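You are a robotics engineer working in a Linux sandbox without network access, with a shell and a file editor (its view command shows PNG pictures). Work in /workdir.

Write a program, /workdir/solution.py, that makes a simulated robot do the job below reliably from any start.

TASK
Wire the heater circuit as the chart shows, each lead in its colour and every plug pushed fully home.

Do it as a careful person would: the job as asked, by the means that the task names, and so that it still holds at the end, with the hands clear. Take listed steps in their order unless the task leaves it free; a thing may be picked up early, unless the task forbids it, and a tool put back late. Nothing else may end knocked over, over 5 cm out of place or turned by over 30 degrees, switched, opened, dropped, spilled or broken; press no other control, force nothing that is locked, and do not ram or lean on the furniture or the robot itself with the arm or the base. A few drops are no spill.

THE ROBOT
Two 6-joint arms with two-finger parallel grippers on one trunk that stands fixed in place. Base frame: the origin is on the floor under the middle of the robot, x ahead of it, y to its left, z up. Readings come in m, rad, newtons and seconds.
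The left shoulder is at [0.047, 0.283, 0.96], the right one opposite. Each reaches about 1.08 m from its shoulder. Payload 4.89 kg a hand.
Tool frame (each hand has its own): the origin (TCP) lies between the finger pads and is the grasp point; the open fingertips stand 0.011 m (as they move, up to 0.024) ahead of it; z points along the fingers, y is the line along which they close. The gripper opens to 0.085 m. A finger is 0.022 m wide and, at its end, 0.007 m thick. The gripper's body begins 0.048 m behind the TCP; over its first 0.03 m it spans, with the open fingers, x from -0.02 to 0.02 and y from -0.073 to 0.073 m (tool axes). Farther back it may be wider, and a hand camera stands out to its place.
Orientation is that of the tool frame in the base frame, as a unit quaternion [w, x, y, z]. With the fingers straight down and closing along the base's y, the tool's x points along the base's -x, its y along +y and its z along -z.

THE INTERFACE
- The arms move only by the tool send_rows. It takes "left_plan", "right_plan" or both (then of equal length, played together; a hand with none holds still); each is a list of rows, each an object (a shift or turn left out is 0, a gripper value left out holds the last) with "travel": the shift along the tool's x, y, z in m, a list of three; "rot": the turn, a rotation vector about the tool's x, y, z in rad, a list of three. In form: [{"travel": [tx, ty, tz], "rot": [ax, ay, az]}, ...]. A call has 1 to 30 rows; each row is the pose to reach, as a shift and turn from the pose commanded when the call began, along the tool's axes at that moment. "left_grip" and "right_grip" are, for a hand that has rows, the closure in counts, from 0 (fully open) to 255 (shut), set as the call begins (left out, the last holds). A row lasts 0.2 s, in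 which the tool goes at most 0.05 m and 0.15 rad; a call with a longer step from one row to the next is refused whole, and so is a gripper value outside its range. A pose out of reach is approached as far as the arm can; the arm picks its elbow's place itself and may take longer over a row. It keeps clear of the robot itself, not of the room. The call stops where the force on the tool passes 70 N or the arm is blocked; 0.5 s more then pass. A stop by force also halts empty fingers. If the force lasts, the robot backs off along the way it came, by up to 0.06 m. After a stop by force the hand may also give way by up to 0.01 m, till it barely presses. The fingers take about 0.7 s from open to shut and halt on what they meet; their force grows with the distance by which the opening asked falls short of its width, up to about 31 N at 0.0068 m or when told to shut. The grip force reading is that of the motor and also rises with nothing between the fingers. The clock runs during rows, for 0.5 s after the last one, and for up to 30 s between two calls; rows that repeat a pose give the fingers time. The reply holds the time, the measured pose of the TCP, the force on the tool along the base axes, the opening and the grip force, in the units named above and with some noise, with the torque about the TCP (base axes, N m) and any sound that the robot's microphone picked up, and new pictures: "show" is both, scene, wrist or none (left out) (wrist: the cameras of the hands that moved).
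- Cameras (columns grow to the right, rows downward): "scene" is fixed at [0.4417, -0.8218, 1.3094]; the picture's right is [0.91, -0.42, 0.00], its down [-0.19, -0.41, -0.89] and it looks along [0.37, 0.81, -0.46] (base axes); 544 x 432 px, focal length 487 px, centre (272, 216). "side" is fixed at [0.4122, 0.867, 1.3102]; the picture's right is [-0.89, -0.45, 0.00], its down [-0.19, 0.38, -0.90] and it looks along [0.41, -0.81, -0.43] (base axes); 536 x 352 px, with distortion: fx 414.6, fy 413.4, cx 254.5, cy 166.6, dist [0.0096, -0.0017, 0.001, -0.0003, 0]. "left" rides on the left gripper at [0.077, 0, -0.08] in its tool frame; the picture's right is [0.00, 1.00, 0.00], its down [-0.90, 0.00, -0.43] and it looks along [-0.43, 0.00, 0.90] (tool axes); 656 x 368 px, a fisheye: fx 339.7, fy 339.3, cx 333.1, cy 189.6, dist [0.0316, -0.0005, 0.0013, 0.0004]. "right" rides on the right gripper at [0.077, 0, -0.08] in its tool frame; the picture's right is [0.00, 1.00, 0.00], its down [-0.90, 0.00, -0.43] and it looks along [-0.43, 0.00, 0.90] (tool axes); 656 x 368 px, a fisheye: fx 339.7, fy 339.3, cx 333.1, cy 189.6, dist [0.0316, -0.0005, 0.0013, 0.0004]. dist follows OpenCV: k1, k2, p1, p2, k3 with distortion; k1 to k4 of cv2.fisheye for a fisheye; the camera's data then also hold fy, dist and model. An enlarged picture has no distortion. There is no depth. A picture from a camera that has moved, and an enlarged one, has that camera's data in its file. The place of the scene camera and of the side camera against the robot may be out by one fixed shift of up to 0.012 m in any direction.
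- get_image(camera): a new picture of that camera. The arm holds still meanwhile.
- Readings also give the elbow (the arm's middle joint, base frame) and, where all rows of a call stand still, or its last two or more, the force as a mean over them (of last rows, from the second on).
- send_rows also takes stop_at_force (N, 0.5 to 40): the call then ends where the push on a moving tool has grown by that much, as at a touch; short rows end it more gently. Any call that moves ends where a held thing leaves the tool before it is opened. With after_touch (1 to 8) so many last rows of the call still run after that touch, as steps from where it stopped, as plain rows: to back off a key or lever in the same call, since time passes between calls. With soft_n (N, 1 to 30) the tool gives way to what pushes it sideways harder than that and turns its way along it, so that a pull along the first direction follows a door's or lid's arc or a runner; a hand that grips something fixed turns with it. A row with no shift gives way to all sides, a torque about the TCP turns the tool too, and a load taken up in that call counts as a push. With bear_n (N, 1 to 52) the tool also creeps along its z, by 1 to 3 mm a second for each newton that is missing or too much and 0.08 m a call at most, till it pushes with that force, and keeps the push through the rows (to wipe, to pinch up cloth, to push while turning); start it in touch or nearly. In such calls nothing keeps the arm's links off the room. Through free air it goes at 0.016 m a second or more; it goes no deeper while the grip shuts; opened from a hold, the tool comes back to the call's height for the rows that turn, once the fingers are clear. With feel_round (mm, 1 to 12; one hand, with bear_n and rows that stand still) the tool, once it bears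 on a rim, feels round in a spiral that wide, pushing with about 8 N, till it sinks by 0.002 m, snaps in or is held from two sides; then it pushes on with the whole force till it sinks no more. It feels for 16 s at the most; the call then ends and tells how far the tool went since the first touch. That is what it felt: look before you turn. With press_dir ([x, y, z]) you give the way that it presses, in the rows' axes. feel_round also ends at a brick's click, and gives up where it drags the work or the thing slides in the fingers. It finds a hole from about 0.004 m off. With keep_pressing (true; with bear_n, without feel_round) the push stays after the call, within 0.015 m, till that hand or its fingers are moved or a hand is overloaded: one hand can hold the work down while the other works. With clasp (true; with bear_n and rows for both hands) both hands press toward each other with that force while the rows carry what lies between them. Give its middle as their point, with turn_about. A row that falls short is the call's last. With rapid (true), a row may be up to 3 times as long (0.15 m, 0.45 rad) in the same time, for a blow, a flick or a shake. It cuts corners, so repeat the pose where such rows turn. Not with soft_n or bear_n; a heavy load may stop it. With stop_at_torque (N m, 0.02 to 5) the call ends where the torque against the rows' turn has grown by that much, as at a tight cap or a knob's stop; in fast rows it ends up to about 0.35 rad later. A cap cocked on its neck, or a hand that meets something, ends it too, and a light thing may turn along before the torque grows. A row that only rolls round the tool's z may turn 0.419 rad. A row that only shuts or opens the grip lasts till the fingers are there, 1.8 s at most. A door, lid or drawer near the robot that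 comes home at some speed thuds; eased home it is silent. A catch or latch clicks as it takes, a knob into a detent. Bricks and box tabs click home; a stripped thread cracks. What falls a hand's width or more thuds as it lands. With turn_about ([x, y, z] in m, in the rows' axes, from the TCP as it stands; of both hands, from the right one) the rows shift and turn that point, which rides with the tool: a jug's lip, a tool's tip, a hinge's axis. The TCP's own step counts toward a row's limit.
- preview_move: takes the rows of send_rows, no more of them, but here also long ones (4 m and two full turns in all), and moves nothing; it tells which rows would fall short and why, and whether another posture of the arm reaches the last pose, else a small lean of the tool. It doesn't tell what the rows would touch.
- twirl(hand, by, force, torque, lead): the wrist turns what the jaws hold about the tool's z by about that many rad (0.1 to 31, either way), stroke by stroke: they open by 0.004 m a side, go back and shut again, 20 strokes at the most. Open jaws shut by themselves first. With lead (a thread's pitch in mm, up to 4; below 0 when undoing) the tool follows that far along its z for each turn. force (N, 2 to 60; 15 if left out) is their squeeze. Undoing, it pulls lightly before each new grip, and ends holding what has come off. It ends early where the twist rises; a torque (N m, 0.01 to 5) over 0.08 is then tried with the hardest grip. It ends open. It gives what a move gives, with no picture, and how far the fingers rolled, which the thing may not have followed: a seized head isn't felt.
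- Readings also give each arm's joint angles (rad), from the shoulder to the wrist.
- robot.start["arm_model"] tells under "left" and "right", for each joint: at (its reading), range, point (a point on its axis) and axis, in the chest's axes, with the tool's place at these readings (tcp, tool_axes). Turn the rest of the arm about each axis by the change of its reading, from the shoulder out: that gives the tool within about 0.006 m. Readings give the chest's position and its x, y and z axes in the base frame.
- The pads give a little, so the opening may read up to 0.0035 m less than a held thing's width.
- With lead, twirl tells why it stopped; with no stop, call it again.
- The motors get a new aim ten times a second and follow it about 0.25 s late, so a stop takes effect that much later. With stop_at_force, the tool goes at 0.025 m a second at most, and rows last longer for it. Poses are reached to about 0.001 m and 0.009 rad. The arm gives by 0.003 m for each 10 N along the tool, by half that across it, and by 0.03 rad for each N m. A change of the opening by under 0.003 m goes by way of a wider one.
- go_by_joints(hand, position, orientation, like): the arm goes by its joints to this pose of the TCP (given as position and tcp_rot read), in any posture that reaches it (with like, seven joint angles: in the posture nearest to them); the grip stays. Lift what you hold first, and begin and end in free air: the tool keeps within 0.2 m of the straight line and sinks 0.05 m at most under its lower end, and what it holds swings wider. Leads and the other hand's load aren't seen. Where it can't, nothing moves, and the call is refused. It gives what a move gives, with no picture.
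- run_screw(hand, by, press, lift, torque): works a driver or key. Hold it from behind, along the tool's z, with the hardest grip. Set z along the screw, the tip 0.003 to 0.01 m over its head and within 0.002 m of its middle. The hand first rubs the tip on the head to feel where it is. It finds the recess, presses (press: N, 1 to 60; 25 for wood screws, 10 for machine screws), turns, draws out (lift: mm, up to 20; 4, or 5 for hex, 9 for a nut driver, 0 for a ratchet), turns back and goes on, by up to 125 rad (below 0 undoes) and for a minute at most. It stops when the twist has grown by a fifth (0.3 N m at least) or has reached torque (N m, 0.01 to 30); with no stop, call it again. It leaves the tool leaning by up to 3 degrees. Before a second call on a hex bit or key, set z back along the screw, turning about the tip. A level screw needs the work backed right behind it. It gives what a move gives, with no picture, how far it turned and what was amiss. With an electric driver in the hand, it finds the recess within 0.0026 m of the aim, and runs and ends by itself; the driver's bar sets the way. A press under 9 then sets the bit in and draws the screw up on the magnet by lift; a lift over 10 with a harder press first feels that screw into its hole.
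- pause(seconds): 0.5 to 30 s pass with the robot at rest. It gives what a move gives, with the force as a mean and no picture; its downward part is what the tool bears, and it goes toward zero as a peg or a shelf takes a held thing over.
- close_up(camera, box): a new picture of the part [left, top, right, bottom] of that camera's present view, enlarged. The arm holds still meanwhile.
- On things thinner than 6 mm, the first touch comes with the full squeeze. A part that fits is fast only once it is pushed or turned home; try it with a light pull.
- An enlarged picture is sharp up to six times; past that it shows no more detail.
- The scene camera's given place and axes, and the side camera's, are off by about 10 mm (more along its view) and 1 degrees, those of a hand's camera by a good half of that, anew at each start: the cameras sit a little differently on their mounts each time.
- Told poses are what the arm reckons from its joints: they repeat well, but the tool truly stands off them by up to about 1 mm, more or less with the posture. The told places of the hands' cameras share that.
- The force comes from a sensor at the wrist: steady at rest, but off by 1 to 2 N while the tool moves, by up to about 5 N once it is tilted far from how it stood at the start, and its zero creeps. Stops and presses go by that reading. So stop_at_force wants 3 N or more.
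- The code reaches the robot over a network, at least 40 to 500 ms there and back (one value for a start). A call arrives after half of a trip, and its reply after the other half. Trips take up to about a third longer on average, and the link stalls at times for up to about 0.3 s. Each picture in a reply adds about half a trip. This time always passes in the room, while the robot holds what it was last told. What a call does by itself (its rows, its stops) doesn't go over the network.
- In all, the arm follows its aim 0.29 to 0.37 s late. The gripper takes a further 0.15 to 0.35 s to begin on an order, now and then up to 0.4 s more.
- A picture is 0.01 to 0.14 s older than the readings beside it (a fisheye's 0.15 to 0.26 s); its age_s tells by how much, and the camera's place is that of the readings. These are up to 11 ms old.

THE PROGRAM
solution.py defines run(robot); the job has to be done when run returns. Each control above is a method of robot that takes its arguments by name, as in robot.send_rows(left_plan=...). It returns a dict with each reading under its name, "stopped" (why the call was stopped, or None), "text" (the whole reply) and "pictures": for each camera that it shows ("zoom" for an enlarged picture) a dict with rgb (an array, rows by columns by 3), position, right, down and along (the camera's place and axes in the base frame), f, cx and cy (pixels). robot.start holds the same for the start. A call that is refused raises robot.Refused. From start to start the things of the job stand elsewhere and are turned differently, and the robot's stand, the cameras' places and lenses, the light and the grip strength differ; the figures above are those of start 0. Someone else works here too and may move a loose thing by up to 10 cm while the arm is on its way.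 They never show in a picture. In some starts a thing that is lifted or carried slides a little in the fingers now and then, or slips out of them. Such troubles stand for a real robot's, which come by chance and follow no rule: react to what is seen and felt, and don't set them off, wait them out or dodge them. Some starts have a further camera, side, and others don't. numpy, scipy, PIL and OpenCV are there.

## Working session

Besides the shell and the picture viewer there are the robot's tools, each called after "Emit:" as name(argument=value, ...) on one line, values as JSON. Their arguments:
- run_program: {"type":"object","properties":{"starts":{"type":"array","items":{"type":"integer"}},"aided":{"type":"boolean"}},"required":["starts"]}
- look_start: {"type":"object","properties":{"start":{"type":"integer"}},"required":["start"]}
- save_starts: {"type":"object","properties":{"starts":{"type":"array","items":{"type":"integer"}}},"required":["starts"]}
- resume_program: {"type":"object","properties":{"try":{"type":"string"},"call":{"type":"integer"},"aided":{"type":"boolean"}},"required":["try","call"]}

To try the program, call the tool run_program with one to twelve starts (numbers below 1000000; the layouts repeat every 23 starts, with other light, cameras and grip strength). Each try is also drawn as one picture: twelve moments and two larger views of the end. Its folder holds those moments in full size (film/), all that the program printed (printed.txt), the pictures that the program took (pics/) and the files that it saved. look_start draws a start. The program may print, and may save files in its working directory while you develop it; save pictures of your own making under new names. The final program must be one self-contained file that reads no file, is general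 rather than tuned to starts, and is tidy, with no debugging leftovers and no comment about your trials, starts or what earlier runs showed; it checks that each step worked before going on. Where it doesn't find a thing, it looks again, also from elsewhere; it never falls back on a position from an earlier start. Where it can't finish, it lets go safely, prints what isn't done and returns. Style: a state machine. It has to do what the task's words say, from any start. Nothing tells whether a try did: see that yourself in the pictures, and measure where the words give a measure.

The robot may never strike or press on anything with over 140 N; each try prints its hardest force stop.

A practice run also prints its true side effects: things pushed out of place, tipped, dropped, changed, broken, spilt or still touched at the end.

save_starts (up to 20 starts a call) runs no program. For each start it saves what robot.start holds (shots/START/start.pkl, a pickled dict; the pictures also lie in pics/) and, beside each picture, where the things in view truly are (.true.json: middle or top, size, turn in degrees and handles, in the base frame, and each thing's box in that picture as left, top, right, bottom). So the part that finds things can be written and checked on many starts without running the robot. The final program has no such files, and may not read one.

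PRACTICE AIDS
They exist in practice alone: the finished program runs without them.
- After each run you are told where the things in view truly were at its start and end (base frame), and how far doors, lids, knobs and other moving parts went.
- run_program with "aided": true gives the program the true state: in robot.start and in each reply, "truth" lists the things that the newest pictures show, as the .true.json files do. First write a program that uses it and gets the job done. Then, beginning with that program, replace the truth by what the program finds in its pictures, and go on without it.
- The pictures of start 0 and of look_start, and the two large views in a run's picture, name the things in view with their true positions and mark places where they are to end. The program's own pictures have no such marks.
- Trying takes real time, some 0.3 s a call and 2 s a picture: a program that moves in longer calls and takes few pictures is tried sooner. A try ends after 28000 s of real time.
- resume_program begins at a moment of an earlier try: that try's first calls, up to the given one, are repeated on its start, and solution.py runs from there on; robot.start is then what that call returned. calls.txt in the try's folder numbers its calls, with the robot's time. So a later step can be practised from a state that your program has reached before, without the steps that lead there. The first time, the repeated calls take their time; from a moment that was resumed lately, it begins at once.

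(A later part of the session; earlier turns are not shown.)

View /workdir/view/a.png

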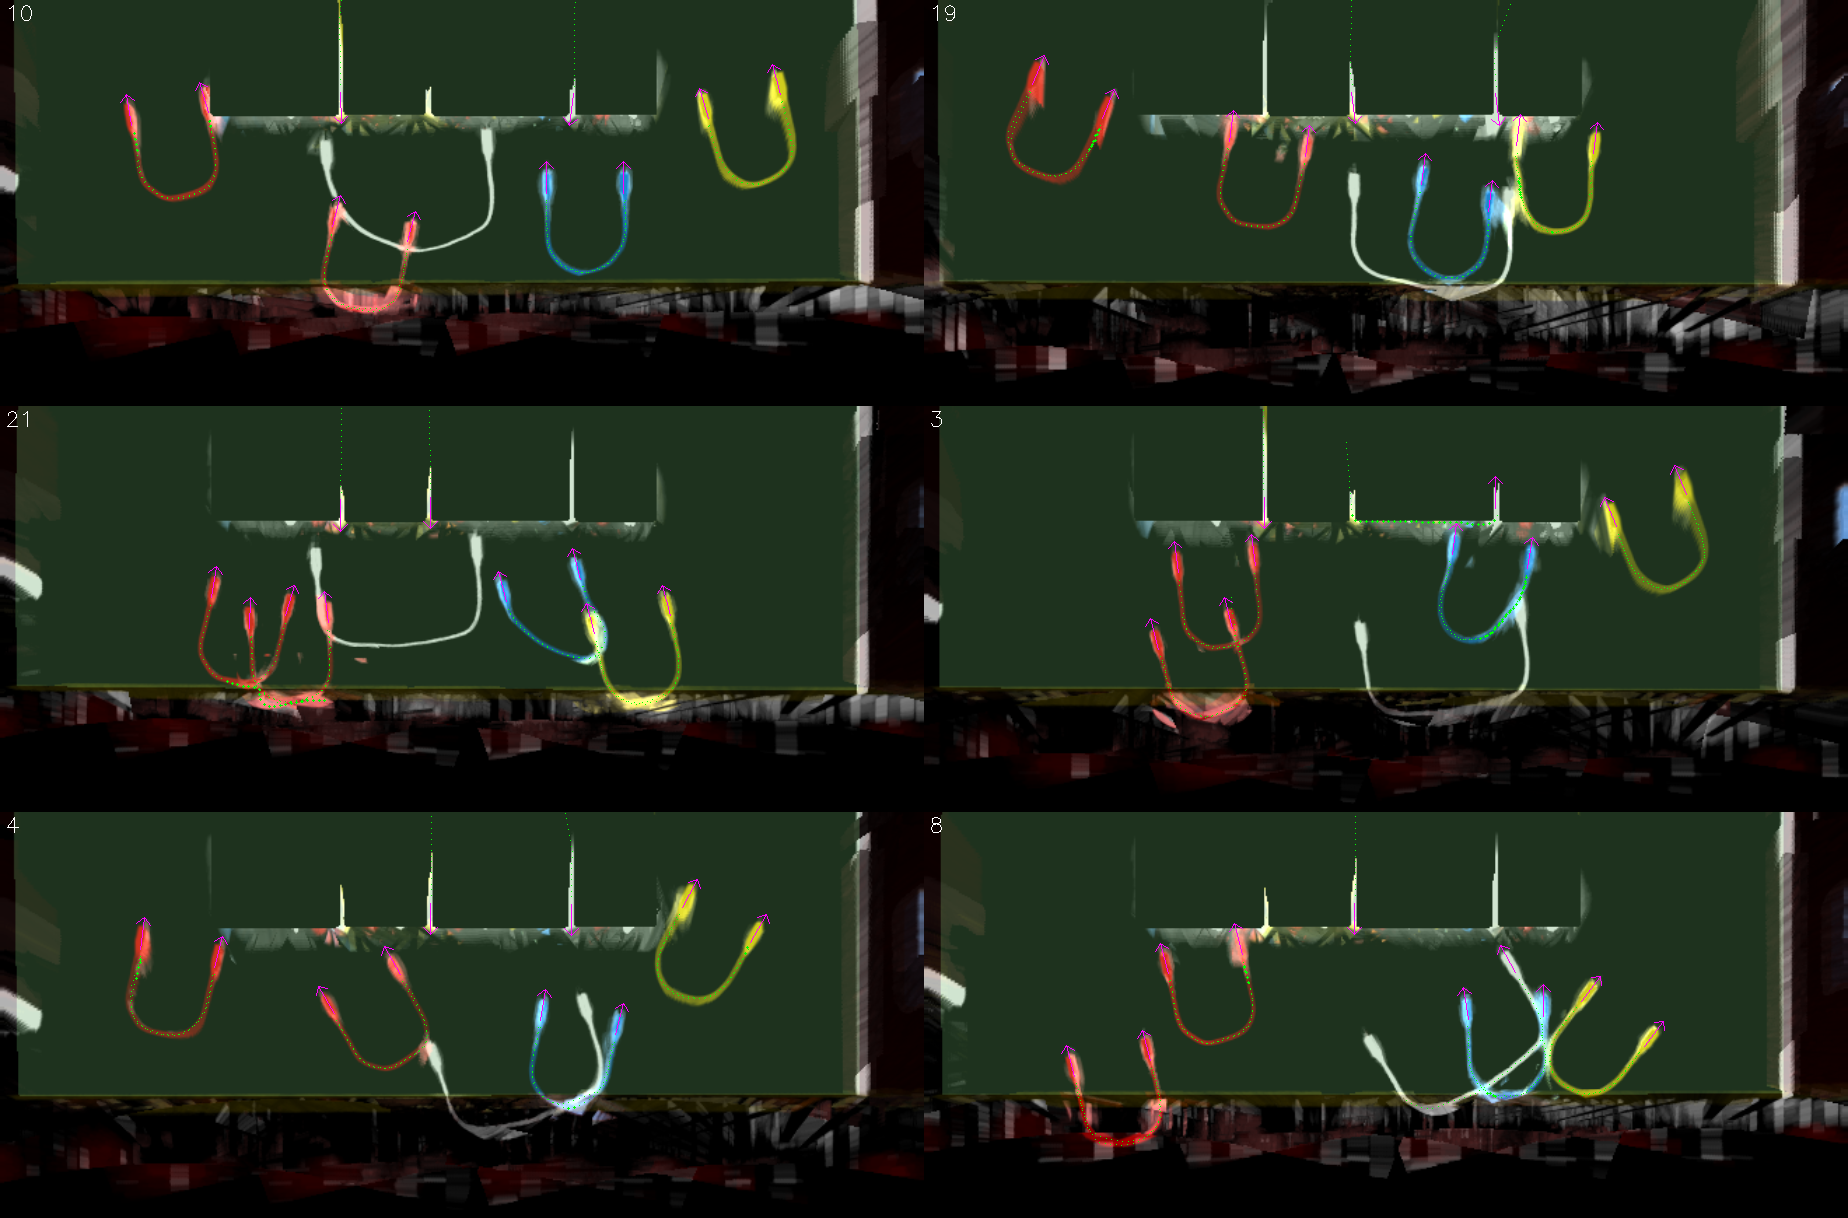

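```bash
cd /workdir && ls -la src dev && cat src/00_head.py src/10_geometry.py src/20_sockets.py
```

```text
dev:
total 68
drwxr-xr-x 2 agent agent 4096 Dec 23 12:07 .
drwxr-xr-x 9 agent agent 4096 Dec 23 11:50 ..
-rw-r--r-- 1 agent agent 2783 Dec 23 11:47 base.py
-rw-r--r-- 1 agent agent  946 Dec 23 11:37 e1.py
-rw-r--r-- 1 agent agent 1085 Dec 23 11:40 e2.py
-rw-r--r-- 1 agent agent  872 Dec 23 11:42 e3.py
-rw-r--r-- 1 agent agent  467 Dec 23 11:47 e4.py
-rw-r--r-- 1 agent agent 1874 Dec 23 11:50 e5.py
-rw-r--r-- 1 agent agent 1496 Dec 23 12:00 e6.py
-rw-r--r-- 1 agent agent  882 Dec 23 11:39 geo.py
-rw-r--r-- 1 agent agent 2346 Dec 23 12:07 lib.py
-rw-r--r-- 1 agent agent 1091 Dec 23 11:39 t1.py
-rw-r--r-- 1 agent agent 2105 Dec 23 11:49 t2.py
-rw-r--r-- 1 agent agent  325 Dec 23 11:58 t3.py
-rw-r--r-- 1 agent agent 1005 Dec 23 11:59 t4.py
-rw-r--r-- 1 agent agent  714 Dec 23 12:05 t5.py
-rw-r--r-- 1 agent agent  933 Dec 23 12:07 t6.py

src:
total 48
drwxr-xr-x 2 agent agent  4096 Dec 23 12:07 .
drwxr-xr-x 9 agent agent  4096 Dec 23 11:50 ..
-rw-r--r-- 1 agent agent  1750 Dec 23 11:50 00_head.py
-rw-r--r-- 1 agent agent  3831 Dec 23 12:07 10_geometry.py
-rw-r--r-- 1 agent agent  8135 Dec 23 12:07 20_sockets.py
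-rw-r--r-- 1 agent agent 13510 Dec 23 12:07 30_survey.py
-rw-r--r-- 1 agent agent   789 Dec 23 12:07 40_gripper.py
-rw-r--r-- 1 agent agent  3909 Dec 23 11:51 50_arms.py
"""Wires the heater circuit: five leads, ten plugs, one plug at a time.

The hand cameras find the sockets, which also serve to calibrate them. Before
each plug the bench is surveyed anew; the plug is taken by its barrel, measured
in the fingers, pushed home, tried with a light pull and checked by eye.
Units are metres, radians, newtons and seconds, in the robot's base frame.
"""
import itertools
import math
from dataclasses import dataclass

import cv2
import numpy as np
from scipy import ndimage, optimize
from scipy.spatial.transform import Rotation

HANDS = ("left", "right")
SIDE = {"left": 1.0, "right": -1.0}
COLOURS = ("red", "black", "yellow", "blue")
UP = np.array([0.0, 0.0, 1.0])

# The sockets from the robot's left to its right, with the colours of their discs.
SOCKETS = (("supply -", "black"), ("supply +", "red"),
           ("ammeter +", "red"), ("ammeter -", "black"),
           ("heater +", "red"), ("heater -", "black"),
           ("heater V+", "yellow"), ("heater V-", "blue"),
           ("voltmeter +", "red"), ("voltmeter -", "black"))
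# The chart: each lead's colour and the two sockets that it joins.
CHART = (("black", 0, 5), ("red", 1, 2), ("red", 3, 4), ("yellow", 6, 8), ("blue", 7, 9))
# Each instrument: its outer sockets, how far its case reaches past them, its height.
CASES = ((0, 1, 0.108, 0.024, 0.122), (2, 3, 0.033, 0.033, 0.137),
         (4, 7, 0.033, 0.033, 0.082), (8, 9, 0.033, 0.033, 0.137))
DISC_RADIUS = 0.0105
SOCKET_HEIGHT = 0.045

# A plug along its axis, measured from its middle.
PIN_TIP, BARREL_FRONT, BARREL_BACK, SLEEVE_END = 0.028, 0.012, -0.017, -0.028
PIN_RADIUS, BARREL_RADIUS, CABLE_RADIUS = 0.002, 0.0055, 0.002


class GiveUp(Exception):
    """The job cannot be carried on."""


# ---------------------------------------------------------------- geometry

def unit(v):
    v = np.asarray(v, float)
    return v / np.linalg.norm(v, axis=-1, keepdims=True)


def turn(vector):
    return Rotation.from_rotvec(vector).as_matrix()


def heading(yaw, pitch=0.0):
    return np.array([math.cos(yaw) * math.cos(pitch), math.sin(yaw) * math.cos(pitch),
                     math.sin(pitch)])


def wrap(angle):
    return (angle + math.pi) % math.tau - math.pi


def hand_axes(yaw, lean):
    """Fingers down and closing across the heading yaw, their tips leaning that way."""
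    return turn(yaw * UP) @ turn([0, -lean, 0]) @ np.diag([-1.0, 1.0, -1.0])


def nearest_to_rays(origins, directions):
    across = np.eye(3) - directions[:, :, None] * directions[:, None, :]
    return np.linalg.lstsq(across.sum(0), np.einsum("nij,nj->i", across, origins), rcond=None)[0]


def box_points(low, high, spacing):
    """A lattice of points that fills a box."""
    ranges = [np.linspace(a, b, math.ceil((b - a) / spacing) + 1) for a, b in zip(low, high)]
    return np.stack(np.meshgrid(*ranges, indexing="ij"), -1).reshape(-1, 3)


class View:
    """A picture with its camera. The columns of axes are right, down and along."""

    def __init__(self, picture):
        self.rgb = np.asarray(picture["rgb"])
        self.told_origin = np.array(picture["position"], float)
        self.told_axes = Rotation.from_matrix(
            np.array([picture[k] for k in ("right", "down", "along")], float).T).as_matrix()
        self.origin, self.axes = self.told_origin, self.told_axes
        self.focal = np.array([picture["f"], picture.get("fy", picture["f"])], float)
        self.centre = np.array([picture["cx"], picture["cy"]], float) - 0.5
        self.fisheye = np.array(picture["dist"], float) if picture.get("model") == "fisheye" else None
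        self.size = np.array(self.rgb.shape[1::-1])

    def correct(self, error):
        """Applies a mounting error: a shift and a turn in the camera's own axes."""
        self.origin = self.told_origin + self.told_axes @ error[:3]
        self.axes = self.told_axes @ turn(error[3:])
        return self

    def stretch(self, angle):
        k, a = self.fisheye, angle * angle
        return 1 + a * (k[0] + a * (k[1] + a * (k[2] + a * k[3])))

    def project(self, points):
        q = (np.asarray(points) - self.origin) @ self.axes
        if self.fisheye is None:
            scale = 1 / np.maximum(q[..., 2], 1e-4)
        else:
            radius = np.hypot(q[..., 0], q[..., 1]) + 1e-9
            angle = np.arctan2(radius, q[..., 2])
            scale = angle * self.stretch(angle) / radius
        return q[..., :2] * scale[..., None] * self.focal + self.centre

    def rays(self, pixels):
        xy = (np.asarray(pixels, float) - self.centre) / self.focal
        along = np.ones(xy.shape[:-1])
        if self.fisheye is not None:
            radius = np.linalg.norm(xy, axis=-1) + 1e-9
            angle = radius
            for _ in range(8):
                angle = radius / self.stretch(angle)
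            xy, along = xy * (np.sin(angle) / radius)[..., None], np.cos(angle)
        return unit(np.concatenate([xy, along[..., None]], -1)) @ self.axes.T

    def shows(self, pixels, margin=1):
        return np.all((pixels >= margin) & (pixels <= self.size - 1 - margin), axis=-1)


def sample(image, pixels):
    """Bilinear values of an image at an array of (column, row) places."""
    flat = np.asarray(pixels, np.float32).reshape(-1, 2)
    count = len(flat)
    flat = np.concatenate([flat, np.zeros((-count % 1024, 2), np.float32)]).reshape(-1, 1024, 2)
    values = cv2.remap(image, flat, None, cv2.INTER_LINEAR, borderMode=cv2.BORDER_REPLICATE)
    return values.reshape(-1, *image.shape[2:])[:count].reshape(pixels.shape[:-1] + image.shape[2:])


# ---------------------------------------------------------------- sockets

@dataclass
class Disc:
    """A socket's disc as one picture shows it; distance comes from its size."""
    view: View
    colour: str
    pixel: np.ndarray
    distance: float

    @property
    def ray(self):
        return self.view.rays(self.pixel)


def disc_colour(rgb, white):
    r, g, b = rgb / white
    if max(r, g, b) < 0.55 and max(r, g, b) - min(r, g, b) < 0.13:
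        return "black"
    if r > 1.6 * max(g, b):
        return "red"
    if b > 1.6 * r and b > 1.2 * g:
        return "blue"
    if min(r, g) > 1.45 * b and g < 1.15 * r:
        return "yellow"
    return None


def circle_on_panel(view, pixels, normal):
    """Fits a circle to an outline that lies on an upright panel at unit distance.

    Returns the way to its centre, its radius and each point's distance from the centre.
    """
    side = np.cross(UP, normal)
    rays = view.rays(pixels)
    rays = rays / np.maximum(rays @ normal, 1e-3)[:, None]
    xy = np.stack([rays @ side, rays[:, 2]], 1)
    keep = np.ones(len(xy), bool)
    for _ in range(3):
        centre = np.linalg.lstsq(np.c_[2 * xy, np.ones(len(xy))][keep], (xy[keep] ** 2).sum(1),
                                 rcond=None)[0][:2]
        radii = np.linalg.norm(xy - centre, axis=1)
        radius = np.median(radii)
        keep = np.abs(radii - radius) <= 3 * np.median(np.abs(radii - radius))
    return normal + centre[0] * side + centre[1] * UP, radius, radii


def find_discs(view, normal):
    """All round coloured discs on white panels, their rims found to a fraction of a pixel."""
    image = cv2.GaussianBlur(view.rgb.astype(np.float32), (0, 0), 0.7)
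    low = image.min(2)
    width = int(view.focal[0] * 0.18) | 1
    panel = cv2.morphologyEx(low, cv2.MORPH_CLOSE, np.ones((width, width), np.uint8))
    outlines, _ = cv2.findContours((low < 0.62 * panel).astype(np.uint8), cv2.RETR_CCOMP,
                                   cv2.CHAIN_APPROX_NONE)
    discs = []
    for outline in outlines:
        rim = outline[:, 0].astype(float)
        if not 16 < len(rim) < 4 * width or cv2.contourArea(outline, True) >= 0:
            continue
        middle = rim.mean(0)
        spokes = rim - middle
        if not view.shows(middle + 1.3 * spokes).all() or view.rays(middle) @ normal < 0.2:
            continue
        _, radius, radii = circle_on_panel(view, rim, normal)
        white = np.median(sample(image, middle + 1.4 * spokes), 0)
        inside = np.median(sample(image, middle + 0.62 * spokes), 0)
        colour = disc_colour(inside, white)
        if radii.std() > 0.1 * radius or white.min() < 0.7 * white.max() or colour is None:
            continue
        steps = np.linspace(0.7, 1.35, 27)
        share = (sample(low, middle + steps[:, None, None] * spokes) - inside.min()) \
            / (white.min() - inside.min())
        inner = np.clip((0.8 - share) / 0.6, 0, 1).mean(0)
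        rim = middle + (steps[0] + inner * (steps[-1] - steps[0]))[:, None] * spokes
        way, radius, _ = circle_on_panel(view, rim, normal)
        discs.append(Disc(view, colour, view.project(view.origin + way),
                          np.linalg.norm(way) * DISC_RADIUS / radius))
    return discs


def find_row(discs):
    """The rough places of all sockets from discs seen in several pictures, or None."""
    discs = [d for d in discs if d.ray[2] < -0.15]
    if len(discs) < 2 * len(SOCKETS):
        return None
    origins, rays = np.array([d.view.origin for d in discs]), np.array([d.ray for d in discs])
    names = np.array([d.colour for d in discs])
    guesses = origins + rays * np.array([d.distance for d in discs])[:, None]

    def at_height(z):
        spots = origins + rays * ((z - origins[:, 2]) / rays[:, 2])[:, None]
        gaps = np.linalg.norm(spots[:, None] - spots, axis=2)
        return spots, np.where(names[:, None] == names, gaps, np.inf)

    heights = np.median(guesses[:, 2]) + np.arange(-0.04, 0.06, 0.002)
    spots, gaps = at_height(max(heights, key=lambda z: np.exp(-(at_height(z)[1] / 0.012) ** 2).sum()))
    free = np.linalg.norm(spots - guesses, axis=1) < 0.3 * np.linalg.norm(spots - origins, axis=1)
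    groups = []
    while free.any():
        near = (gaps < 0.025) & free & free[:, None]
        members = near[near.sum(1).argmax()]
        groups.append((np.median(spots[members], 0), names[members][0], members.sum()))
        free &= ~members
    best = []
    for (a, _, _), (b, _, _) in itertools.combinations(groups, 2):
        if abs(a[1] - b[1]) > 0.2:
            normal = unit(np.cross(a - b, UP))
            line = [g for g in groups if abs((g[0] - a) @ normal) < 0.018]
            best = max(best, line, key=lambda found: sum(g[2] for g in found))
    best = sorted(sorted(best, key=lambda g: -g[2])[:len(SOCKETS)], key=lambda g: -g[0][1])
    if [g[1] for g in best] != [colour for _, colour in SOCKETS]:
        return None
    return np.array([g[0] for g in best])


def name_discs(discs, places, reach):
    """Pairs each disc with the socket of its colour that its ray passes within reach."""
    named = []
    for disc in discs:
        ways = places - disc.view.origin
        misses = np.linalg.norm(np.cross(ways, disc.ray), axis=1)
        misses[[colour != disc.colour for _, colour in SOCKETS]] = np.inf
        k = int(misses.argmin())
        if misses[k] < reach and abs(disc.distance / np.linalg.norm(ways[k]) - 1) < 0.25:
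            named.append((k, disc))
    return named


def calibrate(named, places):
    """Solves for one camera's mounting error and the sockets' places as that hand sees them.

    Returns the error, the places and the typical miss of a ray.
    """
    index = np.array([k for k, _ in named])
    origins = np.array([d.view.told_origin for _, d in named])
    axes = np.array([d.view.told_axes for _, d in named])
    local = np.array([d.ray @ d.view.axes for _, d in named])
    weights = np.array([0.2 / d.distance for _, d in named])[:, None] ** 2

    def misses(x):
        ways = (places + x[6:].reshape(-1, 3))[index] - origins - axes @ x[:3]
        return np.cross(ways, np.einsum("nij,nj->ni", axes, local @ turn(x[3:6]).T)) * weights

    def residuals(x):
        return np.r_[misses(x).ravel() / 0.0004, x[:3] / 0.02, x[3:6] / 0.05, x[6:] / 0.05]

    x = optimize.least_squares(residuals, np.zeros(6 + places.size), loss="soft_l1",
                               x_scale=0.001).x
    return x[:6], places + x[6:].reshape(-1, 3), np.median(np.linalg.norm(misses(x), axis=1))


class Row:
    """The instruments: sockets, the way into them, the cases and the bench under them."""

    def __init__(self, places):
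        self.places = places
        self.middle = places.mean(0)
        along = np.linalg.svd((places - self.middle)[:, :2])[2][0]
        self.left = np.r_[along * np.sign(along[1]), 0.0]
        self.inward = np.cross(self.left, UP)
        self.yaw = math.atan2(self.inward[1], self.inward[0])
        self.bench = self.middle[2] - SOCKET_HEIGHT
        self.frame = np.array([self.inward, self.left, UP]).T
        local = self.local(places)
        self.boxes = [(np.array([local[a:b + 1, 0].mean(), local[b, 1] - right, -0.1]),
                       np.array([0.15, local[a, 1] + left, height - SOCKET_HEIGHT]))
                      for a, b, left, right, height in CASES]

    def local(self, points):
        return (points - self.middle) @ self.frame

    def place(self, x, y, height):
        """Base coordinates from: the way in from the panels, to the left, up from the bench."""
        return self.middle + np.stack(np.broadcast_arrays(x, y, height - SOCKET_HEIGHT), -1) @ self.frame.T

    def clearance(self, points):
        """Each point's distance from the nearest case, below zero inside one."""
        q = self.local(points)
        least = np.full(q.shape[:-1], np.inf)
        for low, high in self.boxes:
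            out = np.maximum(low - q, q - high)
            least = np.minimum(least, np.linalg.norm(np.maximum(out, 0), axis=-1)
                               + np.minimum(out.max(-1), 0))
        return least
```

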